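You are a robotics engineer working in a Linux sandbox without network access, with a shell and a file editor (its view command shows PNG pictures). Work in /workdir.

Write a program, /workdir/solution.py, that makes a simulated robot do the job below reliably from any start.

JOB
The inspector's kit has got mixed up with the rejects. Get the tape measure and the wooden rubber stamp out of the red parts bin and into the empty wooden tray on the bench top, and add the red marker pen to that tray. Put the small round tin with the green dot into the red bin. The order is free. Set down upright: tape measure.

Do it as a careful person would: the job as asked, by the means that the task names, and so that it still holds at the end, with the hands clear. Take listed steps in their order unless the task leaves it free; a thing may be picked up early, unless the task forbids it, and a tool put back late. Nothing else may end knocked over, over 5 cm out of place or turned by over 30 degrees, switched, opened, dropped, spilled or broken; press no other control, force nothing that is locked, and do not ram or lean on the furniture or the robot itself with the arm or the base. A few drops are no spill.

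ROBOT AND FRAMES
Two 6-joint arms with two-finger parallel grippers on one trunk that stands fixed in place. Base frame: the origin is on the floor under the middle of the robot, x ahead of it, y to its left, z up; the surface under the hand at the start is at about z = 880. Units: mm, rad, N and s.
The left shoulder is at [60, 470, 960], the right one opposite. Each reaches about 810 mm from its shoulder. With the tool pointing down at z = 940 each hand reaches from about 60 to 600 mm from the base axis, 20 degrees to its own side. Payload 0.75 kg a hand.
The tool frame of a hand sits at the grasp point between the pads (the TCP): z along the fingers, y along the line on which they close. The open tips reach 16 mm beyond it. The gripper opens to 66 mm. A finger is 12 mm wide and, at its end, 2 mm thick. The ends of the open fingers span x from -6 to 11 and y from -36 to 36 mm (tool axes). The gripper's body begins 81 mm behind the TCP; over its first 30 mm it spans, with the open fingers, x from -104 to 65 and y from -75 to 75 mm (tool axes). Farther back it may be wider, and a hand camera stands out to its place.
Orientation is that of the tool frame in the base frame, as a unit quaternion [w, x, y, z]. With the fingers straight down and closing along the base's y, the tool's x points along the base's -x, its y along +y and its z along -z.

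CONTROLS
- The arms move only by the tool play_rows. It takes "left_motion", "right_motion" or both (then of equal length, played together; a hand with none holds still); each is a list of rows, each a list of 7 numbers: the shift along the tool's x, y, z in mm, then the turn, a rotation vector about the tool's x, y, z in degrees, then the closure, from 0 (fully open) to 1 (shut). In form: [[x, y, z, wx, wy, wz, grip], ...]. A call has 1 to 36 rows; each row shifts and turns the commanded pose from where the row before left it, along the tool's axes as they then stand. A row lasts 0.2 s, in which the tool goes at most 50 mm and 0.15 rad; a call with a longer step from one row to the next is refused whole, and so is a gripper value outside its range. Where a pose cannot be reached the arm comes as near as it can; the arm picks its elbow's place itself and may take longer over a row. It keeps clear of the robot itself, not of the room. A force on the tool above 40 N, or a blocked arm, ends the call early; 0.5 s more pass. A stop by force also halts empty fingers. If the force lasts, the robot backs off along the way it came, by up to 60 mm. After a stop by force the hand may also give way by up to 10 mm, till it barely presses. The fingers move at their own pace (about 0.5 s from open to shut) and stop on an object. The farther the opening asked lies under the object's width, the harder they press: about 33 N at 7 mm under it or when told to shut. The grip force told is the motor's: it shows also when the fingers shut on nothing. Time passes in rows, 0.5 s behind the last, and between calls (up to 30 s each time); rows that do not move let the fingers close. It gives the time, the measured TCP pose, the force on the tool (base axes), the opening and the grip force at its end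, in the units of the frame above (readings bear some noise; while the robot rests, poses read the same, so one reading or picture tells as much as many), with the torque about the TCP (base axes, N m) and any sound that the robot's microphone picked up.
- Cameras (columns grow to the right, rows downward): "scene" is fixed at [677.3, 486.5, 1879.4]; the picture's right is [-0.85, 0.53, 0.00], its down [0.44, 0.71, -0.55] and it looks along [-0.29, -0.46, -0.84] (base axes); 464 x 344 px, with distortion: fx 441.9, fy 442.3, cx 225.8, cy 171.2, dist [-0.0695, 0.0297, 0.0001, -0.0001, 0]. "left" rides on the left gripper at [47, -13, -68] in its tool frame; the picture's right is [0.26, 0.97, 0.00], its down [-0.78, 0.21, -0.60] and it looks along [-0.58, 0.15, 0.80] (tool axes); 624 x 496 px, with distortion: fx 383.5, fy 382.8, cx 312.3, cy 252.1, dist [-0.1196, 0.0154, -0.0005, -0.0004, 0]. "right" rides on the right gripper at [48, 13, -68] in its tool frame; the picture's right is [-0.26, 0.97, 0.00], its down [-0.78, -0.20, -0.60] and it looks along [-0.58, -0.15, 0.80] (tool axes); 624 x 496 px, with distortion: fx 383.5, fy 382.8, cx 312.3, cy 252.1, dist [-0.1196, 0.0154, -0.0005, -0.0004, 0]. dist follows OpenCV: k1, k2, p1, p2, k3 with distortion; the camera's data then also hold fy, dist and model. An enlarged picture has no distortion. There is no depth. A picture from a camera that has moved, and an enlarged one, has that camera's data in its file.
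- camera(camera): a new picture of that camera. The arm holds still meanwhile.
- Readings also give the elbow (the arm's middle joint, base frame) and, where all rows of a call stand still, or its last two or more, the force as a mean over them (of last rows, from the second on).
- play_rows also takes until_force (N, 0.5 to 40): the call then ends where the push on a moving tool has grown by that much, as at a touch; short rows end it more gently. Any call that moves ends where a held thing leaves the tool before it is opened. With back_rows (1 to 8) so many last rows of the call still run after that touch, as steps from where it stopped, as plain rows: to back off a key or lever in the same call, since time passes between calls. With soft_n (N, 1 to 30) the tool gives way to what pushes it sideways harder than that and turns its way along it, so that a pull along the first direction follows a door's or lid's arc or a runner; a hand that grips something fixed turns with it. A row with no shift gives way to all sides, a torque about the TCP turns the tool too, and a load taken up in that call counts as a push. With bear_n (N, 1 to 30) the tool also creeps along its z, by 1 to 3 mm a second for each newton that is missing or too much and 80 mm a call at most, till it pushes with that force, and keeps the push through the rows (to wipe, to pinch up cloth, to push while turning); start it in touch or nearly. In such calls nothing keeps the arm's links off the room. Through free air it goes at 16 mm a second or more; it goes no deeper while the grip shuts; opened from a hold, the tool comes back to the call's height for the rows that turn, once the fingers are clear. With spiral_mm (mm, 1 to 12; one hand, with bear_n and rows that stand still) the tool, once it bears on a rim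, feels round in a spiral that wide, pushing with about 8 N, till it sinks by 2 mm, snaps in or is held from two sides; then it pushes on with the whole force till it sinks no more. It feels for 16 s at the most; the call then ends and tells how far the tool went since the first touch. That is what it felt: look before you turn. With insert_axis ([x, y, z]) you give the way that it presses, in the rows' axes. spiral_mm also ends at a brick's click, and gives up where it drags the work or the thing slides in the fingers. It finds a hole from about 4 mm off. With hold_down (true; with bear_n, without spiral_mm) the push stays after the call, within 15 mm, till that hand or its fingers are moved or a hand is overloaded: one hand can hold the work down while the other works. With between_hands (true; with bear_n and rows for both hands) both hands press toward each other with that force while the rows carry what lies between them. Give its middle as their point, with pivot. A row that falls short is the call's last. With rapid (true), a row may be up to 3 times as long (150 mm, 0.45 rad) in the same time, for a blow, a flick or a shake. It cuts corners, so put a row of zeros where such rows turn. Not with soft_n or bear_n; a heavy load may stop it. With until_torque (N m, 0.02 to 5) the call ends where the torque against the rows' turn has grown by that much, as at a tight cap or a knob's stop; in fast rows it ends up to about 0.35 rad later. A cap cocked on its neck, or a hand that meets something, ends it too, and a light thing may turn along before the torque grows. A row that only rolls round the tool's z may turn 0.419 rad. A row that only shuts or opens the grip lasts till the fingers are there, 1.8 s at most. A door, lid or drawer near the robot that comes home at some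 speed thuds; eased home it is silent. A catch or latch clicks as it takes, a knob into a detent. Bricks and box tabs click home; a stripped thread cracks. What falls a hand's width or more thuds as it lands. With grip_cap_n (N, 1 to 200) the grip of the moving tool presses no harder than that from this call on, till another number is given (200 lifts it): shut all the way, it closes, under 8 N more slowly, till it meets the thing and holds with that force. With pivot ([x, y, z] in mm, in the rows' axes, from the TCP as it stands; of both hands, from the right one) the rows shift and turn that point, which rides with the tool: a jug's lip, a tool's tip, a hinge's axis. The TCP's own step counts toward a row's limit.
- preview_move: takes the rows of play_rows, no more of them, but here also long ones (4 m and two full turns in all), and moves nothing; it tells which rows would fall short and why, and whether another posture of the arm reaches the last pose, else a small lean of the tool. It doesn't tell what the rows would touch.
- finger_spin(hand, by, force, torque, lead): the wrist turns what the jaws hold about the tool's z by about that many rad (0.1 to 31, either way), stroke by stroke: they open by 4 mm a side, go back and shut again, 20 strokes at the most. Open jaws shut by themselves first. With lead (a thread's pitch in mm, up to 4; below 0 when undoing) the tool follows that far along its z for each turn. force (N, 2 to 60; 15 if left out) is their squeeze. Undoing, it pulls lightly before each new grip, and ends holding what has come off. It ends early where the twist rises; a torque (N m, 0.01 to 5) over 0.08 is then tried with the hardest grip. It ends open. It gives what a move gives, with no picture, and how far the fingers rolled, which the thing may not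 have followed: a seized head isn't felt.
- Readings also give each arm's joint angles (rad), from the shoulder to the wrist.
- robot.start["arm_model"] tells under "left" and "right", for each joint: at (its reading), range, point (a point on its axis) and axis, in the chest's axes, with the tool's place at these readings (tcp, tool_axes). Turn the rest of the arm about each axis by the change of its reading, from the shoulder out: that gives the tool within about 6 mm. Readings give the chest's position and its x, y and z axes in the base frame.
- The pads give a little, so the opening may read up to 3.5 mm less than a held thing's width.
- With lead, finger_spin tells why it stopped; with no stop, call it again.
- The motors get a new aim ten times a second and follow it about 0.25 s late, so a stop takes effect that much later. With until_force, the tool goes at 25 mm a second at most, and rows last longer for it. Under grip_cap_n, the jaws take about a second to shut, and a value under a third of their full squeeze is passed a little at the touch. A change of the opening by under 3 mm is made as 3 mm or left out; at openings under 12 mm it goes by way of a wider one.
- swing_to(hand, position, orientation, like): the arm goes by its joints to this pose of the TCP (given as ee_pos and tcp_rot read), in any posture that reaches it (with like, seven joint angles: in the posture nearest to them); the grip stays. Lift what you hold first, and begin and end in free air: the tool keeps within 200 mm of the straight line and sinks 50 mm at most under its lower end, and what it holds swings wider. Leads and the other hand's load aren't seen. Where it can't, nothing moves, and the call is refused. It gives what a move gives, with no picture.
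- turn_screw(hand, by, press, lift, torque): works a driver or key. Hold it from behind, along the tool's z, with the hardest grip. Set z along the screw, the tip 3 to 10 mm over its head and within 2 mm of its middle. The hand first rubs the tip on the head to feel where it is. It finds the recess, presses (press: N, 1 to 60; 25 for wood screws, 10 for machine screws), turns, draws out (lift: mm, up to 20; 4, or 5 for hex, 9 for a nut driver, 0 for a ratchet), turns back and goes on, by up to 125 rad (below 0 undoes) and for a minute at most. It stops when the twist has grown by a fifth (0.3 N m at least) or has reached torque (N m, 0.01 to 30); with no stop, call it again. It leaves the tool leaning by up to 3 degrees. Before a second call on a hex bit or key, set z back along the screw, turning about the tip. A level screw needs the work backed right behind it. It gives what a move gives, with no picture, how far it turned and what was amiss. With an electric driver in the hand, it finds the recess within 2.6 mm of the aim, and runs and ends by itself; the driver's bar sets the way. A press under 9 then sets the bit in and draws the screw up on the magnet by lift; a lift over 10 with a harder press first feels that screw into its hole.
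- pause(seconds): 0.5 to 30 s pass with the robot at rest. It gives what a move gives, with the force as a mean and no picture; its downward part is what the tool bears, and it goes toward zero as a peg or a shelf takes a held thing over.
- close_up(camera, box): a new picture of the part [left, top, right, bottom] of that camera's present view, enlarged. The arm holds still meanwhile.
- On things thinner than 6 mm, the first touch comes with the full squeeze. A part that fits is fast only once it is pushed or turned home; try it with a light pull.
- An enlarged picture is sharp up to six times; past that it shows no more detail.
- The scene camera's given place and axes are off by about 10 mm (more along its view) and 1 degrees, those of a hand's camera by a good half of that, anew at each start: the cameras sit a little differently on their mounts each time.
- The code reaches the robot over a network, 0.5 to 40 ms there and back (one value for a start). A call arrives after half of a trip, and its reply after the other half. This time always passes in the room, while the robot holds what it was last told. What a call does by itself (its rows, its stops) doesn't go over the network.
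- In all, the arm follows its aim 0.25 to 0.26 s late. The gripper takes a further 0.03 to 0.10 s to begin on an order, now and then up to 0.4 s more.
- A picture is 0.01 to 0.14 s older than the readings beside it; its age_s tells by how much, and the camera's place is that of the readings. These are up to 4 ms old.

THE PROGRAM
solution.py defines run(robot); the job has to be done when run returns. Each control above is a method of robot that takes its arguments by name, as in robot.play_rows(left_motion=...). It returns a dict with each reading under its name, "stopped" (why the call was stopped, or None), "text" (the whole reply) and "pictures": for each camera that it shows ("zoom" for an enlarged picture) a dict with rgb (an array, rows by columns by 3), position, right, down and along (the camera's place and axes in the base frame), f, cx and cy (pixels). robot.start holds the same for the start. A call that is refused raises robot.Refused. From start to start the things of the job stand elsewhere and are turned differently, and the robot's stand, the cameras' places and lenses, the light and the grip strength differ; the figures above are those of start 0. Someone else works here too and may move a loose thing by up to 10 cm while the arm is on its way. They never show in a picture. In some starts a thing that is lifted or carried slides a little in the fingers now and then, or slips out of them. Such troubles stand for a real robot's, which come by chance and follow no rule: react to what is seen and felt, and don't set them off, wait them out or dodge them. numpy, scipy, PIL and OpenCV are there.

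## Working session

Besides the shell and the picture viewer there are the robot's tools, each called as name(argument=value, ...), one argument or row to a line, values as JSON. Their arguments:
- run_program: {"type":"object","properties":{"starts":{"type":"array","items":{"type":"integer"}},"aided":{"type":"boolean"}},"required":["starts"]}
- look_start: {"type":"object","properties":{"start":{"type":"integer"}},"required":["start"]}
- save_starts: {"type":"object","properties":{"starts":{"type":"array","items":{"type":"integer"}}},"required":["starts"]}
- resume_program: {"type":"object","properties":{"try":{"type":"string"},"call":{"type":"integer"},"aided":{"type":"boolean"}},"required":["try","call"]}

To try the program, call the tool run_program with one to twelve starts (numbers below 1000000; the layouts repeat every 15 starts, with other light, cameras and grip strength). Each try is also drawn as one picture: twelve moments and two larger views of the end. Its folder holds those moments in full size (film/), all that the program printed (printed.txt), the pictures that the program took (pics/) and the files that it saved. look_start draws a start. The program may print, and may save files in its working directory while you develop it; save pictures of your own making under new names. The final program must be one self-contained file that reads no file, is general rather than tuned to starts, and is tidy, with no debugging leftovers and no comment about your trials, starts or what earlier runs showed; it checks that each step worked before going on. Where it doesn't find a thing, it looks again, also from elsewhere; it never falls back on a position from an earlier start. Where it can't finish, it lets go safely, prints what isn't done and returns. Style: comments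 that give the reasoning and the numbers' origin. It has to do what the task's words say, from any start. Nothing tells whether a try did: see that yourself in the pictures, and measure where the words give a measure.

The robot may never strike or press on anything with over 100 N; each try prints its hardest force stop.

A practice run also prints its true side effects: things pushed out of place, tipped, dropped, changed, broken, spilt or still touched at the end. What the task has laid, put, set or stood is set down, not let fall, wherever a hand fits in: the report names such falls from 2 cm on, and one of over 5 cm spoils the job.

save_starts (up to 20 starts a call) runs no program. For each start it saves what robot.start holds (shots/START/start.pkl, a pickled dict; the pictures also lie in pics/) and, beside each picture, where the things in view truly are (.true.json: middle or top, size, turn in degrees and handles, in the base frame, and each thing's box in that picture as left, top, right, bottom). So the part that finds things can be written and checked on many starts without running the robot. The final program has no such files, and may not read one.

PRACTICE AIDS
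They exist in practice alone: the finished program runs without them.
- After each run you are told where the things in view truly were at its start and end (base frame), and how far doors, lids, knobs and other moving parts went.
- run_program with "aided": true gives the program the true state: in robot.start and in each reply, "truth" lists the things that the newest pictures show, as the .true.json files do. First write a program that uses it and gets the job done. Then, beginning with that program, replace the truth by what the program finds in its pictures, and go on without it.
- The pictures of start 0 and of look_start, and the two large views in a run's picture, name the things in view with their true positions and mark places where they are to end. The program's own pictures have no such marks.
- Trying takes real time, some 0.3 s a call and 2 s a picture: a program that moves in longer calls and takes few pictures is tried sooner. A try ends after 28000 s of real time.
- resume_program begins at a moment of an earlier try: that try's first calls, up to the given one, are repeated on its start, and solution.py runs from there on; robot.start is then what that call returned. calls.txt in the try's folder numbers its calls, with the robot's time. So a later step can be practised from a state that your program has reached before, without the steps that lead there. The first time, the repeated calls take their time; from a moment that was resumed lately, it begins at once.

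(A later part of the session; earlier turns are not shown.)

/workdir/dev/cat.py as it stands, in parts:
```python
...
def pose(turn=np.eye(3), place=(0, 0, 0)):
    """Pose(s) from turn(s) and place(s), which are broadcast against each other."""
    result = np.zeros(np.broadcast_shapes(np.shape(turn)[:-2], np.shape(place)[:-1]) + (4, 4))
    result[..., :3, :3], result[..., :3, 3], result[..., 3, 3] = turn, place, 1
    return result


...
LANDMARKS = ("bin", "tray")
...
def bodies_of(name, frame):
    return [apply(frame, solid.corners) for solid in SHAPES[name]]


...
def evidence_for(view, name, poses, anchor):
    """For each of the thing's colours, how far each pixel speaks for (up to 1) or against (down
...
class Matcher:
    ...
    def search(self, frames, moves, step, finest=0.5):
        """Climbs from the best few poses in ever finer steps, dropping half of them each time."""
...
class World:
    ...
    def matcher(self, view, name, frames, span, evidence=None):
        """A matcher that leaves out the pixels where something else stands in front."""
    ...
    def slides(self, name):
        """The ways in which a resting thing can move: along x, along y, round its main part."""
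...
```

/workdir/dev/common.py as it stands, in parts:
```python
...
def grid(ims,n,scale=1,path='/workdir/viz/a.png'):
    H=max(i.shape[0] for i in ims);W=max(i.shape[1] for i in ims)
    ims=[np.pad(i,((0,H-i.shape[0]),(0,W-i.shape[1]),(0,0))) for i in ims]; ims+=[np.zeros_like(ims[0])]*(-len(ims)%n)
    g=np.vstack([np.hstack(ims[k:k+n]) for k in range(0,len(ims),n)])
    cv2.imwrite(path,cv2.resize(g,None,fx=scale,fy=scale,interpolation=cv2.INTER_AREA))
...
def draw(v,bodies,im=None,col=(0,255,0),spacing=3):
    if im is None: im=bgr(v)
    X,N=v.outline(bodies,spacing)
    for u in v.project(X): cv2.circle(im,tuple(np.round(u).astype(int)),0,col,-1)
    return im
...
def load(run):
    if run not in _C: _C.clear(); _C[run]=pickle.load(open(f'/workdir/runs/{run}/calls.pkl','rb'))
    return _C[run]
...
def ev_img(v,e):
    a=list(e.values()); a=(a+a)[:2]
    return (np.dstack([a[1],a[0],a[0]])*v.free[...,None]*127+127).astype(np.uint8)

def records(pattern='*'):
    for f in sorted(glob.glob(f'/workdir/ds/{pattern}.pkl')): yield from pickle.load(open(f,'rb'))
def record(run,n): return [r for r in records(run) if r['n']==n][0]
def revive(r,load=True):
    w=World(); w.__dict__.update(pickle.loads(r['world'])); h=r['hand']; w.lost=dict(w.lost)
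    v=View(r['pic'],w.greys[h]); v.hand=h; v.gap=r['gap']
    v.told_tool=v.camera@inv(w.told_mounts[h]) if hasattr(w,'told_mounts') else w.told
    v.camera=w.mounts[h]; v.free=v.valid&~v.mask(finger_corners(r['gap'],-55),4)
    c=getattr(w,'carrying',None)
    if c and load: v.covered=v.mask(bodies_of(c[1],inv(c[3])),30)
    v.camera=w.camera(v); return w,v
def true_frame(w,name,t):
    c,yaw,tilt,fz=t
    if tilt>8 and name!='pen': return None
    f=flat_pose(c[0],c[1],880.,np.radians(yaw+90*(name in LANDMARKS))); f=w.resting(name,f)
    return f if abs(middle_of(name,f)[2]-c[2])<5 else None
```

```bash
cd /workdir; cat src/50_plan.py
```

```text
# ---------------------------------------------------------------------------------- planning

ALL_ROUND = np.radians(np.arange(0, 360, 15))
LEANS = np.radians(np.arange(-45, 30, 5))  # beyond +25 degrees the thing is out of the picture
# For each thing: its width between the pads, where the pads' middle goes, the hand's turns on it.
# Tall things are held above their middle, so that they hang upright; on flat ones the tips stay
# some 3 mm off the ground.
GRIPS = {
    "tape": (32.0, (-2, 0, 32), (0, np.pi)),
    "stamp": (26.6, (0, 0, 46), ALL_ROUND),
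    "pen": (16.0, (3, 0, 8), (0, np.pi)),
    "tin": (52.0, (0, 0, 7.5), ALL_ROUND),
}
GOALS = {"pen": "tray", "stamp": "tray", "tape": "tray", "tin": "bin"}
# The flat pen goes in before the tall things stand in the way, and the bin is empty when the tin
# comes. Within a stage the order is planned.
STAGES = (("pen",), ("tape", "stamp"), ("tin",))
# Preferred spots in the containers (y toward the left arm), which leave room for the others.
SPOTS = {"pen": (0, -38), "tape": (-50, 28), "stamp": (50, 28), "tin": (0, 0)}
SHELLS = {name: np.vstack([solid.shell(9) for solid in SHAPES[name]]) for name in GRIPS}
LEAST_ROOM, AMPLE_ROOM = 4.0, 16.0  # the calibrated hand is within about 2 mm of its aim
HOVER = 55.0  # above a grasp, this keeps the tips over every thing's top
RELAY_COST = 12.0  # a second grasp is worth as much as having 14 mm less room
Move = namedtuple("Move", "cost name hand grasp spot")


def release_gap(name):
    return min(GRIPS[name][0] + 16, FULL_GAP)


def crowding(room):
    return np.where(room < LEAST_ROOM, np.inf, (np.maximum(AMPLE_ROOM - room, 0) / 4) ** 2)


def strain(hand, tools):
    """A cost that keeps the arm off its limits and the fingers near the vertical."""
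    q, reach = inverse(hand, tools)
    cost = (3 * (1 + tools[..., 2, 2]) + (np.maximum(reach - 560, 0) / 25) ** 2
            + (np.maximum(np.abs(q[..., 5]) - 2.5, 0) / 0.3) ** 2 + 0.05 * np.abs(q[..., 5]))
    return np.where(reachable(hand, tools), cost, np.inf)


class Planner:
    """Chooses grasps, set-downs and ways for moving one thing among all the others."""

    CELL, ORIGIN, SIZE = 2.5, np.array([140.0, -680.0, BENCH_Z]), (224, 544, 152)

    def __init__(self, world, name=None):
        """Fills a grid over the bench with the distance to the nearest obstacle, up to 30 mm.
        Floors are left out, as fingertips and things are meant to come close to them."""
        self.world, self.name = world, name
        self.field = np.full(self.SIZE, 30, np.float32)
        obstacles = [(frame, solid) for other, frame in {**world.lost, **world.poses}.items()
                     if other != name for solid in SHAPES[other][other in LANDMARKS:]]
        if world.anchor is not None:
            obstacles += [(world.anchor, solid) for solid in EQUIPMENT]
        for frame, solid in obstacles:
            corners = apply(frame, solid.corners)
            low, high = self.cell(corners.min(0) - 30), self.cell(corners.max(0) + 30) + 1
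            x, y, z = np.ix_(*(start + self.CELL * np.arange(a, b)
                               for start, a, b in zip(self.ORIGIN, low, high)))
            gap = reduce(np.maximum, (np.float32(a * x + b * y) + np.float32(c * z + d)
                                      for a, b, c, d in solid.planes @ inv(frame)))
            part = self.field[tuple(map(slice, low, high))]
            np.minimum(part, gap, out=part)

    def cell(self, points):
        cells = ((points - self.ORIGIN) / self.CELL + 0.5).astype(np.int32)
        return np.clip(cells, 0, np.array(self.SIZE) - 1)

    def room(self, frames, points):
        """For each frame, how far the points that ride with it stay from all obstacles."""
        return np.concatenate([
            self.field[tuple(self.cell(apply(batch, points)).T)].min(0)
            for batch in np.split(frames, range(200, len(frames), 200))])

    def hand_room(self, tools, gap):
        above_floors = apply(tools, HAND_BODY)[..., 2].min(-1) - BENCH_Z - FLOORS["tray"]
        return np.minimum(self.room(tools, hand_points(gap)), above_floors)

    def shaft_room(self, tools, gap):
        """The hand's room on its way straight down to the poses."""
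        return np.min([self.hand_room(raised(tools, h), gap) for h in (0, 25, 50)], axis=0)

    def grasps(self):
        """Tool poses in the thing's frame."""
        _, point, yaws = GRIPS[self.name]
        yaw, lean = combinations(yaws, LEANS)
        return pointing_down(point, yaw, lean) @ pose(place=-PAD)

    def container_spots(self):
        """Upright poses inside the thing's container, with their costs."""
        goal = GOALS[self.name]
        container = self.world.poses[goal]
        if (SHOULDER["left"] - container[:3, 3]) @ container[:3, 1] < 0:
            container = container @ flat_pose(0, 0, 0, np.pi)
        x, y, yaw = combinations(np.arange(-90, 91, 15), np.arange(-48, 49, 8), ALL_ROUND)
        local = flat_pose(x, y, FLOORS[goal], yaw)
        corners = apply(local, np.vstack(bodies_of(self.name, np.eye(4))))
        inside = (np.abs(corners[..., :2]).max(1) < np.array(INSIDE[goal]) - LEAST_ROOM).all(1)
        spots, yaw = container @ local[inside], yaw[inside]
        cost = np.linalg.norm((local[inside, :2, 3] - SPOTS[self.name]) * [1, 2], axis=1) / 40
        cost += np.sin(yaw) ** 2 * {"pen": 10, "tape": 3, "stamp": 1, "tin": 0}[self.name]
        if self.name == "tape":  # lengthwise on a single rib of the tray it would lean
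            cost[np.abs(np.cos(yaw)) < 0.3] = np.inf
        # The tray may overhang the bench, and must not be pressed down out there.
        cost[(inv(self.world.anchor) @ spots)[:, 0, 3] < BENCH_FRONT + 15] = np.inf
        return spots, cost

    def bench_spots(self):
        """Poses on the open bench, with costs that keep them near both arms and off the edge."""
        x, y, yaw = combinations(np.arange(BENCH_FRONT + 35, 100, 15), np.arange(-400, 200, 15),
                                 ALL_ROUND)
        local = flat_pose(x, y, 0, yaw)
        margin = apply(local, np.vstack(bodies_of(self.name, np.eye(4))))[..., 0].min(1) - BENCH_FRONT
        spots = self.world.anchor @ local
        far = np.max([np.linalg.norm(spots[:, :3, 3] - s, axis=1) for s in SHOULDER.values()], 0)
        free = (margin > 15) & (far < 660)
        free[free] = [self.world.container_of(spot[:3, 3]) is None for spot in spots[free]]
        cost = np.maximum(far - 560, 0) / 20 + (np.maximum(45 - margin, 0) / 12) ** 2
        if self.name in ("tape", "pen"):  # either hand can lean only along their length
            cost += 4 * np.cos(yaw_of(spots)) ** 2
        return spots[free], cost[free]

    def best_set_down(self, hand, grasps, costs, spots, spot_costs):
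        """The cheapest pair of a grasp and a spot, as (cost, grasp, spot)."""
        spot_costs = spot_costs + crowding(self.room(spots, SHELLS[self.name]))
        spots, spot_costs = spots[spot_costs < np.inf], spot_costs[spot_costs < np.inf]
        i, j = combinations(np.flatnonzero(costs < np.inf), np.arange(len(spots)))
        tools = spots[j] @ grasps[i]
        base = costs[i] + spot_costs[j] + strain(hand, tools)
        bound = base.copy()
        fit = bound < np.inf
        bound[fit] += crowding(self.room(tools[fit], HAND_BODY[::30]))  # quick and too lenient
        order, best = np.argsort(bound), (np.inf, None, None)
        for batch in np.split(order, range(50, len(order), 50)):
            if not len(batch) or bound[batch[0]] >= best[0]:
                break
            total = base[batch] + crowding(self.hand_room(tools[batch], release_gap(self.name)))
            if total.min() < best[0]:
                k = batch[total.argmin()]
                best = total.min(), grasps[i[k]], spots[j[k]]
        return best

    def best_move(self, frame, spots, spot_costs):
        """The hand, the grasp and the spot that serve best to move the thing from a pose."""
        moves = [Move(np.inf, self.name, None, None, None)]
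        grasps = self.grasps()
        tools = frame @ grasps
        for hand in HANDS:
            costs = strain(hand, tools)
            fit = costs < np.inf
            if fit.any():
                costs[fit] += crowding(self.shaft_room(tools[fit], FULL_GAP))
                by_lean = costs.reshape(-1, len(LEANS))  # the best few turns for each lean will do
                by_lean[by_lean > np.sort(by_lean, 0)[:1 if self.name == "tin" else 3][-1]] = np.inf
                cost, grasp, spot = self.best_set_down(hand, grasps, costs, spots, spot_costs)
                moves.append(Move(cost, self.name, hand, grasp, spot))
        return min(moves, key=lambda move: move.cost)

    def best_route(self):
        """The cost and the moves that take the thing home: directly, or by way of the bench,
        where the other hand takes it over."""
        frame, homes = self.world.poses[self.name], self.container_spots()
        direct = self.best_move(frame, *homes)
        if direct.cost > RELAY_COST:
            first = self.best_move(frame, *self.bench_spots())
            if first.cost + RELAY_COST < direct.cost:
                second = self.best_move(first.spot, *homes)
                cost = first.cost + RELAY_COST + second.cost
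                if cost < direct.cost:
                    return cost, [first, second]
        return direct.cost, [direct] if direct.cost < np.inf else []

    def way(self, hand, start, end, load):
        """Legs from start to end: up, across and down, as low as leaves 22 mm of room. The load
        is the points, in the tool frame, of the fingers and of what they hold."""
        best = (-np.inf, None)
        lowest = max(start[2, 3], end[2, 3])
        for extra, pull in zip(*combinations(np.arange(0, max(1210 - lowest, 1), 20), (0, 100))):
            top = [within_reach(hand, raised(tool, lowest + extra - tool[2, 3]))
                   for tool in (start, end)]
            across = path_between(hand, *top)
            if pull:  # a bow toward the robot, away from the tall equipment
                via = within_reach(hand, pose(place=(-pull, 0, 0)) @ across[len(across) // 2])
                across = path_between(hand, top[0], via) + path_between(hand, via, top[1])
            room = self.room(np.array(top[:1] + across), load).min()
            if room > best[0]:
                best = room, [top[0], across, end]
            if room >= 22:
                break
        return best[1]




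def next_move(world, names):
    """The first move of the cheapest order for these things; None if none can be moved."""
    best = (np.inf, [None])
    for order in permutations(names):
        supposed, total, moves = world, 0.0, []
        for name in order:
            cost, route = Planner(supposed, name).best_route()
            total, moves = total + min(cost, 1000), moves + route
            if route:
                supposed = supposed.supposing(name, route[-1].spot)
        if moves and total < best[0]:
            best = total, moves
    return best[1][0]
```

```bash
cd /workdir; cat src/60_arm.py src/70_job.py
```

```text
# -------------------------------------------------------------------------------------- arms

# How far a joint trails its command, fitted to the readings: half its dead band, and what each
# mm of the wrist's overhang adds to the shoulder's dead band and to its sag.
SLACK = np.array([0.002, 0.006, 0.005, 0.002, 0.002, 0.002])
SLACK_PER_MM, SAG_PER_MM = np.outer([2.3e-5, -7e-5], [0, 1, 0, 0, 0, 0])


class Setback(Exception):
    """A step did not work out; the thing has to be looked at and planned for anew."""


class Arm:
    """Moves one hand to true poses, making up for its reading errors, sag and friction."""

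    def __init__(self, robot, world, hand):
        self.robot, self.world, self.hand = robot, world, hand
        self.readings = robot.start
        self.aim = self.told  # the commanded pose, from which rows go on
        self.heading = np.zeros(6)  # the way in which each joint went last
        self.offset = np.zeros(6)  # what the joints trail by, beyond the model
        self.offset -= self.lead(self.joints(self.told))
        self.opening = self.gap
        self.carrying = None  # the move whose thing is between the fingers

    @property
    def told(self):
        return told_pose(self.readings, self.hand)

    @property
    def tool(self):
        return self.world.true_tool(self.hand, self.told)

    @property
    def gap(self):
        return self.readings[self.hand + "_finger_gap"]

    def joints(self, told):
        return inverse(self.hand, told)[0]

    def lead(self, q):
        """How far the command has to be ahead of these joint angles."""
        overhang = (about(1, q[1]) @ UPPER_ARM)[0] + FOREARM * np.sin(q[1] + q[2])
        return (self.offset + SAG_PER_MM * overhang
                + self.heading * (SLACK + SLACK_PER_MM * overhang))

    def play(self, steps):
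        """Plays pose steps as rows, and tells why the robot stopped them, if it did."""
        grip = float(np.clip(1 - self.opening / FULL_GAP, 0, 1))
        rows = [[*step[:3, 3].tolist(), *np.degrees(rotvec(step[:3, :3])).tolist(), grip]
                for step in steps]
        for first in range(0, len(rows), 36):
            self.readings = self.robot.play_rows(**{self.hand + "_motion": rows[first:first + 36]})
            if self.readings["stopped"]:
                self.aim = self.told
                return self.readings["stopped"]
        return None

    def steps_along(self, path):
        """The steps of the command that take the joints through true poses."""
        q, steps = self.joints(self.told), []
        for tool in path:
            q, before = self.joints(self.world.told_tool(self.hand, tool)), q
            self.heading = np.where(np.abs(q - before) > 0.001, np.sign(q - before), self.heading)
            aims = [self.joints(self.aim), q + self.lead(q)]
            end = forward(self.hand, aims[1])
            count = int(max(distance(self.aim, end) / 42, angle_between(self.aim, end) / 0.14)) + 1
            for joints in np.linspace(*aims, count + 1)[1:]:
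                aim = forward(self.hand, joints)
                steps.append(inv(self.aim) @ aim)
                self.aim = aim
        return steps + [np.eye(4)]

    def follow(self, path, touching=False):
        """Goes through true poses. With the arm stretched, friction alone reads as up to 36 N
        and may trip the robot's stop at 40 N, so there a stopped move is taken up again."""
        for _ in range(2 if touching else 6):
            stopped = self.play(self.steps_along(path))
            self.check_load()
            q, reach = inverse(self.hand, self.told)
            if not stopped or reach < 560:
                break
            path = path[np.linalg.norm(self.joints(np.array(path)) - self.joints(self.tool),
                                       axis=1).argmin():]
        if not touching:  # in touch, a lag tells nothing about the joints
            if stopped:
                raise Setback(stopped)
            self.offset += self.joints(self.aim) - q - self.lead(q)

    def check_load(self):
        move = self.carrying
        if move and self.gap < GRIPS[move.name][0] / 3:
            self.carrying = None
            self.world.lost[move.name] = self.world.resting(move.name, self.tool @ inv(move.grasp))
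            raise Setback(f"the {LABELS[move.name]} slipped out of the fingers")

    def set_opening(self, opening):
        self.opening, tool = opening, self.tool
        if self.play([np.eye(4)] * 2):  # a stop halts the fingers and lets the arm sag
            self.follow([tool, tool], touching=True)

    def move(self, goal, step=25.0, within=None, tries=4):
        """A straight move; with within, it is corrected until the hand is that near the goal."""
        goal = within_reach(self.hand, goal)
        self.follow(path_between(self.hand, self.tool, goal, step))
        for _ in range(tries if within else 0):
            if distance(self.tool, goal) < within and angle_between(self.tool, goal) < 0.02:
                break
            self.follow([goal])

    def travel(self, goal, planner, within=None):
        """Goes to the goal over whatever stands between."""
        load = hand_points(self.gap)
        if self.carrying:
            load = np.vstack([load, apply(inv(self.carrying.grasp), SHELLS[self.carrying.name])])
        top, across, end = planner.way(self.hand, self.tool, within_reach(self.hand, goal), load)
        if distance(self.tool, top) > 5:
            self.move(top, 15, within=6)
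        self.follow(across)
        self.move(end, 15, within)

    def touch_down(self, goal, deepest=21):
        """Lowers the load by feel. The force reading is too rough for that, but the arm is soft
        (about 1.5 N a mm): the load stands when the hand stays behind its command."""
        self.follow(path_between(self.hand, self.tool, raised(goal, 3), 5), touching=True)
        for depth in range(0, deepest, 3):
            before = self.tool[2, 3]
            self.follow([raised(goal, -depth)], touching=True)
            if self.tool[2, 3] > max(before - 1, goal[2, 3] - depth + 2.5):
                break

    def look(self):
        picture = self.robot.camera(camera=self.hand)["pictures"][self.hand]
        load = bodies_of(self.carrying.name, inv(self.carrying.grasp)) if self.carrying else []
        return self.world.observe(self.hand, picture, self.gap, load)


# --------------------------------------------------------------------------------------- job

def outlook(x, y, z, degrees, lean=0.0):
    return pointing_down((x, y, z), np.radians(degrees), np.radians(lean))


def outlook_over(frame):
    """The hand and its pose that bring a place into the open upper part of the picture."""
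    x, y = frame[:2, 3]
    hand = "left" if y > 0 else "right"
    return hand, outlook(np.clip(x - 80, 260, 420), np.clip(y + 20 * np.sign(y), -480, 480), 1135, 0)


# Each hand waits before its own shoulder and looks across the bench, above all but the frame.
PARKED = {"left": outlook(320, 430, 1150, -75), "right": outlook(320, -450, 1150, 75)}
TRIES = 6  # grasps for one thing


class Job:
    def __init__(self, robot):
        self.world = World(robot.start)
        self.arms = {hand: Arm(robot, self.world, hand) for hand in HANDS}
        self.tries = Counter()

    def park(self, hand):
        if distance(self.arms[hand].tool, PARKED[hand]) > 60:
            self.arms[hand].travel(PARKED[hand], Planner(self.world))

    def go(self, hand, goal, within=None):
        """Takes a hand somewhere, once the other one is out of its way."""
        self.park("right" if hand == "left" else "left")
        self.arms[hand].travel(goal, Planner(self.world), within)

    def look_from(self, hand, tool):
        """Updates all things from a view there, and returns the names of those that it shows."""
        self.go(hand, tool)
        view = self.arms[hand].look()
        return {name for name in (*LANDMARKS, *GOALS) if self.world.sight(view, name)}

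    def outlooks(self, names):
        """Places to look from: over where the things were last, across the bench, down into the
        containers, and then over the rest of the bench."""
        yield from [outlook_over(self.world.lost[name]) for name in names if name in self.world.lost]
        yield from PARKED.items()
        for name in LANDMARKS:
            if name in self.world.poses:
                yield outlook_over(self.world.poses[name])
        for x, y, degrees in ((330, 300, 0), (400, 300, 90), (400, 150, -90), (400, 100, 90)):
            yield "left", outlook(x, y, 1140, degrees, -10)
            yield "right", outlook(x, -y, 1140, -degrees, -10)

    def survey(self, names, least=0):
        """Looks from one place after another until these things are known; tells if they are."""
        for count, (hand, tool) in enumerate(self.outlooks(names)):
            if count >= least and all(name in self.world.poses for name in names):
                break
            self.look_from(hand, tool)
        return all(name in self.world.poses for name in names)

    def is_home(self, name):
        frame = self.world.poses.get(name)
        return frame is not None and self.world.container_of(middle_of(name, frame)) == GOALS[name]

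    def pick(self, move):
        """Homes in on the thing by pictures, and shuts the fingers on it."""
        name, arm, world = move.name, self.arms[move.hand], self.world
        planned = world.poses[name] @ move.grasp
        self.go(move.hand, raised(planned, HOVER), within=3)
        for _ in range(3):
            if not world.sight(arm.look(), name):
                world.lose(name)
                raise Setback(f"the {LABELS[name]} is not where it was")
            tool = world.poses[name] @ move.grasp
            if (distance(tool, planned) > 20 or angle_between(tool, planned) > 0.35
                    or Planner(world, name).shaft_room(tool[None], FULL_GAP)[0] < LEAST_ROOM):
                raise Setback(f"the {LABELS[name]} lies otherwise than planned for")
            hover = within_reach(move.hand, raised(tool, HOVER))
            if distance(arm.tool, hover) < 5 and angle_between(arm.tool, hover) < 0.08:
                break
            arm.move(hover, 10, within=3)
        arm.move(raised(tool, 14), 8, within=2, tries=3)
        arm.move(tool, 4, within=2, tries=2)
        if world.sight(arm.look(), name) and distance(arm.tool, world.poses[name] @ move.grasp) > 7:
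            raise Setback(f"the {LABELS[name]} is not between the fingers")
        arm.set_opening(0)
        world.lose(name)
        if abs(arm.gap - GRIPS[name][0]) > 6:
            raise Setback(f"the fingers missed the {LABELS[name]}")
        del world.lost[name]
        arm.carrying = move

    def spot_for(self, move):
        """The best spot for a thing in the hand: in its container if it is bound for that and
        there is room, else on the bench, else where it came from."""
        planner = Planner(self.world, move.name)
        choices = [planner.container_spots(), planner.bench_spots()]
        for spots in choices[self.world.container_of(move.spot[:3, 3]) is None:]:
            cost, _, spot = planner.best_set_down(move.hand, move.grasp[None], np.zeros(1), *spots)
            if cost < np.inf:
                return spot
        return None

    def put(self, move, origin):
        """Carries the thing to its spot, checks the spot by a picture, and sets the thing down."""
        name, arm, world = move.name, self.arms[move.hand], self.world
        arm.move(raised(arm.tool, 25), 8)
        arm.look()
        spot = move.spot
        for _ in range(3):
            base = world.container_of(spot[:3, 3]) or "bin"
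            before = world.poses[base]
            self.go(move.hand, raised(spot @ move.grasp, 32), within=3)
            arm.look()
            if distance(world.poses[base], before) < 8:
                spot = world.poses[base] @ inv(before) @ spot
                break
            self.look_from(move.hand, raised(arm.tool, 120))  # the container has been moved
            spot = self.spot_for(move)
            spot = origin if spot is None else spot
        arm.move(raised(spot @ move.grasp, 26), 8, within=2.5, tries=3)
        self.release(arm, spot @ move.grasp)
        view = arm.look()
        for name in list(world.poses):
            world.sight(view, name)

    def release(self, arm, tool, deepest=21):
        """Sets the load down at a tool pose, and draws the fingers up clear of it."""
        move = arm.carrying
        arm.touch_down(tool, deepest)
        self.world.settle(move.name, self.world.resting(move.name, arm.tool @ inv(move.grasp)))
        arm.look()
        arm.carrying = None
        arm.set_opening(release_gap(move.name))
        arm.move(raised(arm.tool, HOVER + 10), 8)
        arm.set_opening(FULL_GAP)

    def recover(self):
        """Frees both hands after a setback. A load is set down, never let fall."""
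        for arm in self.arms.values():
            move = arm.carrying
            if move:
                spot = self.spot_for(move)
                try:
                    if spot is not None:
                        self.go(move.hand, raised(spot @ move.grasp, 26), within=3)
                except Setback as setback:
                    print(setback)
            if arm.carrying:
                below = self.world.resting(move.name, arm.tool @ inv(move.grasp))
                self.release(arm, below @ move.grasp)
            elif arm.opening < FULL_GAP:
                arm.set_opening(FULL_GAP)

    def next_move(self):
        """What to do next, with all things located that can be; None if nothing is left."""
        missing = [name for name in GOALS if name not in self.world.poses and self.tries[name] < TRIES]
        if missing and not self.survey(missing):
            self.tries.update({name: 3 for name in missing if name not in self.world.poses})
        for stage in STAGES:
            move = next_move(self.world, [name for name in stage if name in self.world.poses
                                          and not self.is_home(name) and self.tries[name] < TRIES])
            if move:
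                return move
        return None

    def inspect(self):
        """Looks into both containers once more."""
        for name in LANDMARKS:
            self.look_from(*outlook_over(self.world.poses[name]))

    def work(self):
        self.survey([*LANDMARKS, *GOALS], least=4)
        inspected = False
        for _ in range(4 * TRIES + 6):
            if not all(name in self.world.poses for name in LANDMARKS):
                return
            try:
                self.recover()
                move = self.next_move()
                if move:
                    self.tries[move.name] += 1
                    inspected, origin = False, self.world.poses[move.name]
                    self.pick(move)
                    self.put(move, origin)
                elif inspected:
                    return
                else:
                    self.inspect()
                    inspected = True
            except Setback as setback:
                print(setback)


def run(robot):
    job = Job(robot)
    job.work()
    job.recover()
    for hand in HANDS:
        job.park(hand)
    for name, goal in GOALS.items():
        if not job.is_home(name):
            print(f"Not done: the {LABELS[name]} was not seen in the {goal}.")
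```

```bash
cd /workdir; cat dev/trace.py mk.sh dev/common.py dev/ds.py dev/e2.py dev/e2r.py dev/e1.py; ls ds | wc -l; ls runs | tail -30
```

```text
# ======================================================================= DEV ONLY
import pickle as _pk, time as _time, traceback as _tb, os as _os
_TN={'tape':'tape','stamp':'stamp','pen':'marker','tin':'desiccant','bin':'reject bin','tray':'empty wooden'}
_log=open('trace.txt','w'); _calls=[]; _state={'n':0,'truth':{},'pic':0}
np.set_printoptions(suppress=True,linewidth=220,precision=1)
def _say(*a): print(f"[{_state['n']}]",*a,file=_log,flush=True)
def _desc(t): return f"{t[:3,3].round(1)} yaw{(np.degrees(np.arctan2(t[1,1],t[0,1]))+90)%360-180:.0f} lean{-np.degrees(np.arcsin(t[2,0])):.0f} side{np.degrees(np.arcsin(t[2,1])):.0f}"
def _inhand(t,r):
    for h,a in _state.get('arms',{}).items():
        if a.carrying and _TN[a.carrying.name] in t['name'] and h+'_ee_pos' in r:
            T=a.world.true_tool(h,told_pose(r,h))@inv(a.carrying.grasp); m=middle_of(a.carrying.name,T)
            return ['| held-model',(np.array(t['centre'])-m).round(),f"tilt {np.degrees(np.arccos(min(T[2,2],1))):.0f} gap {r[h+'_finger_gap']}"]
    return []
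_wrapped_job=Job.__init__
def _jinit(s,r): _wrapped_job(s,r); _state['arms']=s.arms
Job.__init__=_jinit
class _Robot:
    def __init__(s,r): s.r=r; s.start=r.start; s.Refused=r.Refused; _calls.append(('start',None,r.start))
    def __getattr__(s,k):
        def f(**kw):
            _state['n']+=1; r=getattr(s.r,k)(**kw); _calls.append((k,kw,r))
            if r.get('stopped'): _say('STOPPED',r['stopped'][:110])
            for l in r['text'].split('\n'):
                if not any(l.startswith(p) for p in('time','left_','right_','chest','left joints','right joints','stops so far','stopped in')) and l.strip() and k!='camera': _say('TEXT',l[:200])
            if r.get('truth'):
                for t in r['truth']:
                    for n,key in _TN.items():
                        if key in t['name'] and 'centre' in t:
                            v=(t['centre'],t['yaw'],t['tilt'],t['foot_top_z'][0])
                            if _state['truth'].get(n)!=v: _say('   TRUTH',n,*v,*_inhand(t,r))
                            _state['truth'][n]=v
            return r
        return f
def _wrap(cls,name,before=None,after=None):
    old=getattr(cls,name)
    def new(s,*a,**k):
        if before: before(s,*a,**k)
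        try: r=old(s,*a,**k)
        except Setback as e:
            if not getattr(e,'told',0): _say('SETBACK',name,e); e.told=1
            raise
        if after: after(s,r,*a,**k)
        return r
    setattr(cls,name,new)
def _flush():
    if 'view' not in _state: return
    v,w,n=_state.pop('view'); im=((255*np.clip(v.rgb[:,:,::-1]/255.,0,1)**0.7).astype(np.uint8)*v.valid[...,None]).copy()
    for name,f in _state.get('poses',{}).items():
        for u in v.project(v.outline(bodies_of(name,f),4)[0]): cv2.circle(im,tuple(np.round(u).astype(int).tolist()),1,(0,255,0),-1)
    cv2.putText(im,f'{n} {v.hand}',(8,26),0,0.9,(0,255,255),2); _os.makedirs('ov',exist_ok=True); cv2.imwrite(f'ov/{n:04d}.jpg',im)
def _looked(s,v):
    _flush(); w=s.world; _state['view']=(v,w,_state['n']); _state['poses']=dict(w.poses); fit=getattr(w,'fit',np.zeros(1))
    _say('look',s.hand,_desc(s.tool),f'gap {s.gap} n={len(fit)} med={np.median(abs(fit)) if len(fit) else 0:.2f}',*[f"{n} {w.poses[n][:2,3].round(1)} {np.degrees(yaw_of(w.poses[n])):.0f}" for n in LANDMARKS if n in w.poses])
    pk=[(_state['n'],s.hand,s.gap,_pk.dumps({**vars(w),'carrying':s.carrying and tuple(s.carrying),'truth':dict(_state['truth'])}))]; _calls.append(('world',pk,None))
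def _sighted(s,r,v,name,*a,**k):
    if name in LANDMARKS: return
    f=s.poses.get(name); _state['poses']=dict(s.poses)
    if r: _say('   sight',name,middle_of(name,f).round(1),f'{np.degrees(yaw_of(f)):.0f} tilt {np.degrees(np.arccos(min(f[2,2],1))):.0f}',*(s.notes[-1][-2:] if s.notes else ()))
    elif f is None: _say('   missing',name)
    s.notes.clear()
_wrap(Arm,'look',after=_looked); _wrap(World,'sight',after=_sighted)
_wrap(Arm,'move',lambda s,*a,**k:_state.update(m=_state['n']),lambda s,r,g,*a,**k:_say('move',s.hand,_desc(g),'err',(s.tool[:3,3]-g[:3,3]).round(1),f"{np.degrees(angle_between(s.tool,g)):.1f}deg calls {_state['n']-_state['m']} gap {s.gap} F",np.round(s.readings[s.hand+'_contact_force'])))
_wrap(Arm,'set_opening',after=lambda s,r,o:_say('opening',s.hand,o,'->',s.gap,s.readings[s.hand+'_finger_force']))
_wrap(Job,'pick',lambda s,m:_say('=== PICK',m.name,m.hand,f'cost {m.cost:.0f} spot',m.spot[:3,3])); _wrap(Job,'put',lambda s,m,*a:_say('=== PUT',m.name,m.hand))
_wrap(Arm,'touch_down',after=lambda s,r,g,*a:_say('touch',s.hand,'err',(s.tool[:3,3]-g[:3,3]).round(1),f"{np.degrees(angle_between(s.tool,g)):.1f}deg"))
_wrap(Job,'recover'); _wrap(Job,'inspect',lambda s:_say('=== INSPECT'))
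_run=run
def run(robot):
    t=_time.time()
    try: _run(_Robot(robot))
    except Exception: _say(_tb.format_exc()); print(_tb.format_exc()[-600:])
    finally:
        _flush(); _say('end',round(_time.time()-t),'s'); _pk.dump(_calls,open('calls.pkl','wb'))
#!/bin/bash
cd /workdir; if [ "$1" = final ]; then cat src/*.py > solution.py; else cat src/*.py dev/trace.py > solution.py; fi; python3 -m py_compile solution.py && wc -l solution.py
import sys, pickle, time, glob
sys.path.insert(0,'/workdir/dev')
src=''.join(open(f).read() for f in sorted(glob.glob('/workdir/src/*.py')))
open('/workdir/dev/cat.py','w').write(src)
from cat import *
def grid(ims,n,scale=1,path='/workdir/viz/a.png'):
    H=max(i.shape[0] for i in ims);W=max(i.shape[1] for i in ims)
    ims=[np.pad(i,((0,H-i.shape[0]),(0,W-i.shape[1]),(0,0))) for i in ims]; ims+=[np.zeros_like(ims[0])]*(-len(ims)%n)
    g=np.vstack([np.hstack(ims[k:k+n]) for k in range(0,len(ims),n)])
    cv2.imwrite(path,cv2.resize(g,None,fx=scale,fy=scale,interpolation=cv2.INTER_AREA))
def bgr(v): return ((255*np.clip(v.rgb[:,:,::-1]/255.,0,1)**0.7).astype(np.uint8)*v.valid[...,None]).copy()
def draw(v,bodies,im=None,col=(0,255,0),spacing=3):
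    if im is None: im=bgr(v)
    X,N=v.outline(bodies,spacing)
    for u in v.project(X): cv2.circle(im,tuple(np.round(u).astype(int)),0,col,-1)
    return im
def tr(r,name,key='centre'):
    for t in r['truth']:
        if name in t['name'] and key in t: return t
np.set_printoptions(suppress=True,linewidth=200,precision=2)
_C={}
def load(run):
    if run not in _C: _C.clear(); _C[run]=pickle.load(open(f'/workdir/runs/{run}/calls.pkl','rb'))
    return _C[run]
def looks(run): return [kw[0][0] for k,kw,r in load(run) if k=='world']
def replay(run,n):
    """world and view just after look n"""
    C=load(run)
    for i,(k,kw,r) in enumerate(C):
        if k=='world' and kw[0][0]==n:
            _,h,gap,st=kw[0]; w=World.__new__(World); w.__dict__=pickle.loads(st); w.notes=[]; reply=C[i-1][2]
            v=View(reply['pictures'][h],w.greys[h]); v.hand=h; v.gap=gap; v.camera=w.mounts[h]; v.free=v.valid&~v.mask(finger_corners(gap,-55),4); v.camera=w.camera(v); v.reply=reply
            return w,v
def ev_img(v,e):
    a=list(e.values()); a=(a+a)[:2]
    return (np.dstack([a[1],a[0],a[0]])*v.free[...,None]*127+127).astype(np.uint8)

def records(pattern='*'):
    for f in sorted(glob.glob(f'/workdir/ds/{pattern}.pkl')): yield from pickle.load(open(f,'rb'))
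def record(run,n): return [r for r in records(run) if r['n']==n][0]
def revive(r,load=True):
    w=World(); w.__dict__.update(pickle.loads(r['world'])); h=r['hand']; w.lost=dict(w.lost)
    v=View(r['pic'],w.greys[h]); v.hand=h; v.gap=r['gap']
    v.told_tool=v.camera@inv(w.told_mounts[h]) if hasattr(w,'told_mounts') else w.told
    v.camera=w.mounts[h]; v.free=v.valid&~v.mask(finger_corners(r['gap'],-55),4)
    c=getattr(w,'carrying',None)
    if c and load: v.covered=v.mask(bodies_of(c[1],inv(c[3])),30)
    v.camera=w.camera(v); return w,v
def true_frame(w,name,t):
    c,yaw,tilt,fz=t
    if tilt>8 and name!='pen': return None
    f=flat_pose(c[0],c[1],880.,np.radians(yaw+90*(name in LANDMARKS))); f=w.resting(name,f)
    return f if abs(middle_of(name,f)[2]-c[2])<5 else None
"""labelled looks -> small pickles"""
import sys,glob,pickle,os; import numpy as np
TN={'tape':'tape','stamp':'stamp','pen':'marker','tin':'desiccant','bin':'reject bin','tray':'empty wooden'}
os.makedirs('/workdir/ds',exist_ok=True)
for d in sorted(sum((glob.glob(f'/workdir/runs/{a}*') for a in sys.argv[1:]),[])):
    C=pickle.load(open(d+'/calls.pkl','rb')); truth={}; out=[]
    for i,(k,kw,r) in enumerate(C):
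        if k=='world':
            n,h,gap,st=kw[0]; rep=C[i-1][2]
            out.append(dict(run=d.split('/')[-1],n=n,hand=h,gap=gap,world=st,pic=rep['pictures'][h],truth=dict(truth)))
        elif r and r.get('truth'):
            for t in r['truth']:
                for n,key in TN.items():
                    if key in t['name'] and 'centre' in t: truth[n]=(t['centre'],t['yaw'],t['tilt'],t['foot_top_z'])
    pickle.dump(out,open('/workdir/ds/'+d.split('/')[-1]+'.pkl','wb')); print(d.split('/')[-1],len(out),end='; ')
"""track / neg / find over the labelled looks"""
from common import *
import cat
from multiprocessing import Pool
cv2.setNumThreads(1)
MODES=sys.argv[1].split(','); PAT=sys.argv[2] if len(sys.argv)>2 else '*'
old=Matcher.judge
def j(s,f): r=old(s,f); Matcher.last=s.means; return r
Matcher.judge=j
def one(f):
    R=pickle.load(open(f,'rb')); out=[]; rng=np.random.default_rng(0); first={}; last={}
    for r in R:
        for n,t in r['truth'].items(): first.setdefault(n,t); last[n]=t
    for r in R:
        w,v=revive(r); T=r['truth']
        if not all(n in w.poses and n in T and np.linalg.norm(w.poses[n][:2,3]-T[n][0][:2])<15 for n in LANDMARKS): continue
        off=np.mean([w.poses[n][:2,3]-T[n][0][:2] for n in LANDMARKS],0); c=getattr(w,'carrying',None)
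        if r['gap']<60 and not c: continue
        shift=pose(place=[*off,0]); F={n:true_frame(w,n,T[n]) for n in LABELS if n in T and not (c and c[1]==n)}
        F={n:shift@f for n,f in F.items() if f is not None}
        base={n:w.poses[n] for n in LANDMARKS}
        for n,f in F.items():
            base[n]=w.poses[n] if n in w.poses and distance(w.poses[n],f)<15 else f
        for n,f in F.items():
            w.poses=dict(base); w.lost={}; rng_mm=distance(f,v.camera); key=(r['run'],r['n'],n,w.container_of(n,f),round(rng_mm))
            vis=(v.mask(bodies_of(n,f))&v.free).sum()>50
            m=w.matcher(v,n,[f],25) if vis else None; share=m.judge(f).share if vis else 0
            def err(g): 
                a=np.degrees(yaw_of(g)-yaw_of(f)); P={'stamp':180,'tin':1e-9}.get(n,360)
                return np.linalg.norm(middle_of(n,g)-middle_of(n,f)),abs((a+P/2)%P-P/2),g[2,2]
            if 'track' in MODES and share>0.2:
                p=w.resting(n,f@flat_pose(*rng.normal(0,3,2),0,rng.normal(0,0.08))); vd=w.matcher(v,n,[p],25).search([p],w.slides(n),8)
                out.append(('track',*key,share,vd.holds,vd.share,Matcher.last,err(vd.frame)))
            if 'neg' in MODES:
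                for t in (first[n],last[n]):
                    g=true_frame(w,n,t)
                    if g is None or distance(g,f)<60: continue
                    g=shift@g
                    if (v.mask(bodies_of(n,g))&v.free).sum()<50: continue
                    m=w.matcher(v,n,[g],25); s0=m.judge(g).share
                    if s0>0.2:
                        vd=m.search([g],w.slides(n),8); out.append(('neg',*key[:3],w.container_of(n,g),round(distance(g,v.camera)),s0,vd.holds,vd.share,Matcher.last,err(vd.frame)))
            if 'find' in MODES and rng.random()<0.35:
                w.lose(n); t0=time.time(); Matcher.last=np.zeros(5); g=w.find(v,n)
                out.append(('find',*key,share,g is not None,time.time()-t0,Matcher.last,err(g) if g is not None else (0,0,0)))
    return out
if __name__=='__main__':
    with Pool(2) as P: res=sum(P.map(one,sorted(glob.glob(f'/workdir/ds/{PAT}.pkl')),1),[])
    pickle.dump(res,open('/workdir/dev/res_'+'_'.join(MODES)+'.pkl','wb')); print(len(res))
import pickle,sys,numpy as np
np.set_printoptions(suppress=True,linewidth=200,precision=2)
res=pickle.load(open(sys.argv[1],'rb'))
for n in ('tape','stamp','pen','tin'):
  for g in ('bin','tray',None):
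    for mode in ('track','neg'):
        R=[r for r in res if r[0]==mode and r[3]==n and r[4]==g and min(r[6],r[8])>0.3]
        if not R: continue
        M=np.array([r[9] for r in R]); E=np.array([r[10] for r in R]); q=(2,10,50) if mode=='track' else (50,90,98)
        print(n,g,mode,len(R),f'holds {np.mean([r[7] for r in R]):.2f}','edges',np.percentile(M[:,1],q),'main',np.percentile(M[:,2],q),'rest',np.percentile(M[:,3],q),*(('err',np.percentile(E[:,0],(50,95)).round(),np.percentile(E[:,1],(50,95)).round()) if mode=='track' else ()))
"""scene camera: landmarks"""
from common import *
import json
def check(tag,pic,T):
    w=World(); v=View(pic); t0=time.time(); log=[]
    old=Matcher.judge
    def j(s,f): r=old(s,f); log.append((s.name,f[:2,3].round(),round(r.score),r.holds,round(r.share,2),s.means.round(2))); return r
    Matcher.judge=j; w.find_landmarks(v); Matcher.judge=old
    out=[]
    for n in LANDMARKS:
        if n in w.poses: out.append(f"{n} {(w.poses[n][:2,3]-T[n][0][:2]).round()} {(np.degrees(yaw_of(w.poses[n]))-T[n][1])%180-90:.0f} {[l for l in log if l[0]==n][-1][-1][1:]}" if n in T else n+'?')
        else: out.append(f'NO {n} {[l[1:] for l in log if l[0]==n]}')
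    print(tag,*out,f'{time.time()-t0:.1f}s'); im=bgr(v)
    for n,f in w.poses.items(): draw(v,bodies_of(n,f),im,spacing=2)
    return im
ims=[]
for f in sorted(glob.glob('/workdir/ds/*.pkl')):
    run=f.split('/')[-1][:-4]; R=pickle.load(open(f,'rb')); T={}
    for r in R[::-1]: T.update(r['truth'])
    ims.append(check(run,load(run)[0][2]['pictures']['scene'],T))
grid(ims,6,0.5)
22
007_start12
007_start2
007_start8
008_start7
009_start7
010_start0
010_start1
010_start10
010_start14
010_start2
010_start3
011_start10
011_start21
011_start3
012_start15
012_start16
012_start17
012_start18
012_start19
012_start20
012_start26
012_start29
013_start16
013_start30
013_start31
013_start32
013_start33
013_start34
013_start35
013_start36
```

```bash
cd /workdir; cat dev/t8.py dev/t15.py dev/sl.py dev/tr.sh
```

```text
from common import *
import json
np.set_printoptions(suppress=True,linewidth=200,precision=1)
TN={'tape':'tape','stamp':'stamp','pen':'marker','tin':'desiccant','bin':'reject bin','tray':'empty wooden'}
def layout(s):
    T={}
    for f in glob.glob(f'/workdir/shots/{s}/pics/*.true.json'):
        j=json.load(open(f)); j=j if isinstance(j,list) else j.get('things',j)
        for n,k in TN.items():
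            t=tr({'truth':j},k)
            if t: T[n]=(*t['centre'][:2],t['yaw'])
    T['bin']=(T['tape'][0]+40,T['tape'][1],-90); T['stamp']=(T['tape'][0]+85,T['tape'][1],-90)
    T.setdefault('tray',(420,-130,-90))
    w=World(pickle.load(open(f'/workdir/shots/{s}/start.pkl','rb')))
    for n in ('bin','tray'): w.poses[n]=flat_pose(*T[n][:2],880,np.radians(T[n][2]+90))
    for n in LABELS: w.poses[n]=w.resting(n,flat_pose(*T[n][:2],880,np.radians(T[n][2])))
    return w
if __name__=='__main__':
  for s in map(int,sys.argv[1:]):
    w=layout(s); t0=time.time(); out=[]
    for stage in STAGES:
        for k in range(5):
            todo=[n for n in stage if w.container_of(w.poses[n][:3,3])!=GOALS[n]]
            if not todo: break
            m=next_move(w,todo)
            if m is None: out.append(f'NO PLAN {todo}'); break
            n,h=m.name,m.hand; p=Planner(w,n); a,b=w.poses[n]@m.grasp,m.spot@m.grasp
            via='' if w.container_of(m.spot[:3,3]) else f' BENCH{m.spot[:2,3].round()}{np.degrees(yaw_of(m.spot)):.0f}'
            out.append(f"{n} {h[0]}{via} c{m.cost:.0f} lean{-np.degrees(np.arcsin(a[2,0])):.0f} room{p.shaft_room(a[None],66)[0]:.0f}/{p.hand_room(b[None],release_gap(n))[0]:.0f} r{inverse(h,a)[1]:.0f}/{inverse(h,b)[1]:.0f}")
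            w.poses[n]=m.spot
    print(s,' | '.join(out[1:]),f'{time.time()-t0:.0f}s',flush=True)
import sys; sys.path.insert(0,'dev')
from common import *
import cat, json
def world_of(s):
    th=json.load(open(glob.glob(f'shots/{s}/pics/*scene.true.json')[0]))['things']
    w=World.__new__(World); w.poses={}; w.lost={}; w.bin_to_anchor=np.eye(4)
    for n,key,dy in [('bin','reject bin',90),('tray','empty wooden',90),('tape','tape',0),('stamp','stamp',0),('pen','marker',0),('tin','desicc',0)]:
        t=[t for t in th if key in t['name'] and 'centre' in t][0]
        f=flat_pose(*t['centre'][:2],880.,np.radians(t['yaw']+dy)); w.poses[n]=w.resting(n,f)
    return w
if __name__=='__main__':
  for s in (0,1,2,7):
    w=world_of(s)
    for name,zs in (('tape',(49,42,35,28,21)),('stamp',(58,52,46,40))):
        out=[]
        for z in zs:
            g=GRIPS[name]; GRIPS[name]=(g[0],(g[1][0],0,z),g[2]); P=Planner(w,name); tools=w.poses[name]@P.grasps()
            room=P.shaft_room(tools,66.); 
            out.append((z,*[round(float(np.where(reachable(h,tools),room,-9).max()),1) for h in HANDS]))
        print(s,name,out)
import sys,re,glob
for d in sorted(glob.glob(f'/workdir/runs/{sys.argv[1]}*')):
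    print('==',d.split('/')[-1]); prev=None; stops=0
    for l in open(d+'/trace.txt'):
        l=re.sub(' +',' ',l)
        m=re.search(r'\[(\d+)\] TRUTH (\w+) (\[.*?\]) (\S+) (\S+) (\S+) \| held-model \[(.*?)\] tilt (\S+) gap (\S+)',l)
        if m:
            v=[float(x) for x in m.group(7).split()]
            if prev and prev[0]==m.group(2) and (abs(v[2]-prev[1][2])>4 or abs(float(m.group(5))-float(m.group(8))-prev[2])>6 and m.group(2)!='pen'): print('  ',m.group(1),m.group(2),m.group(3),'tilt',m.group(5),'vs',m.group(8),'off',v,'gap',m.group(9)); prev=None
            if not prev or prev[0]!=m.group(2): prev=(m.group(2),v,float(m.group(5))-float(m.group(8)))
        elif 'SETBACK' in l or 'left the tool' in l or 'Traceback' in l: print('  ',l.strip()[:100])
        elif '=== PICK' in l: prev=None
#!/bin/bash
sed -E 's/ +/ /g' /workdir/runs/$1/trace.txt | awk -F'[][]' -v a=$2 -v b=$3 '$2>=a && $2<=b' | grep -v "${4:-XXXX}" | sed -E 's/ calls [0-9]+//; s/stopped in row//; s/the force on.*/force/' | cut -c1-${5:-140}
```

```bash
cd /workdir/dev; cat > e3.py <<'EOF'
import pickle,sys,numpy as np
np.set_printoptions(suppress=True,linewidth=200,precision=2)
res=pickle.load(open(sys.argv[1],'rb'))
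def rule(M): 
    halo,edges,main,rest,ms=M
    return main>0.03 and rest>-0.3 and edges>-0.35 and main+edges+min(rest,0.3)>0.4
for n in ('tape','stamp','pen','tin'):
    for mode in ('track','neg'):
        R=[r for r in res if r[0]==mode and r[3]==n and min(r[6],r[8])>0.25]
        bad=[r for r in R if rule(r[9])!=(mode=='track')]
        print(n,mode,len(R),'wrong',len(bad), 'of which share>0.6:',sum(r[6]>0.6 for r in bad))
        for r in [r for r in bad if r[6]>0.6 or mode=='neg'][:9]: print('    ',r[1],r[2],r[4],r[5],round(r[6],2),round(r[8],2),r[9][1:],np.array(r[10]))
EOF
python3 e3.py res_track_neg.pkl
```

```text
tape track 211 wrong 2 of which share>0.6: 2
     010_start0 129 None 183 1.0 1.0 [0.6  0.02 0.99 1.  ] [7.07 0.14 1.  ]
     010_start10 149 None 201 1.0 1.0 [ 0.76 -0.05  0.99  1.  ] [2.32 0.09 1.  ]
tape neg 65 wrong 5 of which share>0.6: 5
     012_start15 17 tray 350 1.0 0.72 [ 0.48  0.54 -0.08  0.72] [100.94 102.46   1.  ]
     012_start15 158 tray 408 1.0 0.75 [ 0.29  0.45 -0.25  0.75] [155.83  81.27   1.  ]
     013_start30 17 tray 361 1.0 0.52 [0.85 0.57 0.   0.52] [102.46  98.19   1.  ]
     013_start30 69 tray 180 0.61 0.26 [0.74 0.46 0.   0.26] [133.85  92.86   1.  ]
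     013_start30 116 tray 396 1.0 0.87 [ 0.22  0.54 -0.28  0.87] [167.93  91.27   1.  ]
stamp track 204 wrong 3 of which share>0.6: 0
stamp neg 66 wrong 1 of which share>0.6: 0
     013_start16 38 tray 116 0.34 0.31 [ 0.28  0.48 -0.    0.04] [199.42  75.82   1.  ]
pen track 240 wrong 11 of which share>0.6: 1
     012_start29 81 tray 221 1.0 1.0 [0.46 0.03 0.62 1.  ] [13.76  1.64  1.  ]
pen neg 85 wrong 0 of which share>0.6: 0
tin track 182 wrong 6 of which share>0.6: 0
tin neg 14 wrong 0 of which share>0.6: 0
```

```bash
cd /workdir/dev; cat > e4.py <<'EOF'
from common import *
def show(run,n,name,at=None):
    r=record(run,n); w,v=revive(r); T=r['truth']
    off=np.mean([w.poses[k][:2,3]-T[k][0][:2] for k in LANDMARKS],0)
    if at is None: f=pose(place=[*off,0])@true_frame(w,name,T[name])
    else:
        R=list(records(run)); t=[x['truth'][name] for x in R if name in x['truth']][at]; f=pose(place=[*off,0])@true_frame(w,name,t)
    w.poses={k:w.poses[k] for k in w.poses if k!=name}
    m=w.matcher(v,name,[f],25); vd=m.search([f],w.slides(name),8); print(run,n,m.means,vd.share)
    e=evidence_for(v,name,w.poses,w.anchor)
    a=draw(v,bodies_of(name,vd.frame)); b=draw(v,bodies_of(name,vd.frame),ev_img(v,e))
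    return [a,b]
if __name__=='__main__':
    ims=[]
    for a in sys.argv[1:]:
        p=a.split(':'); ims+=show(p[0],int(p[1]),p[2],int(p[3]) if len(p)>3 else None)
    grid(ims,4,0.55)
EOF
python3 e4.py 010_start0:129:tape 010_start10:149:tape 012_start15:17:tape:-1 013_start30:17:tape:-1 013_start30:116:tape:-1 012_start29:81:pen
```

```text
010_start0 129 [-0.12  0.51  0.03  0.98  1.  ] 0.9998448890957035
010_start10 149 [-0.1   0.73 -0.05  0.99  1.  ] 0.9998406628425749
012_start15 17 [-0.    0.48  0.54 -0.08  0.72] 0.7167707407054539
013_start30 17 [-0.03  0.85  0.57  0.    0.52] 0.5160783070019124
013_start30 116 [-0.13  0.22  0.54 -0.28  0.87] 0.8664024052657481
012_start29 81 [-0.02  0.6   0.88  0.92  1.  ] 0.9996146435452794
```

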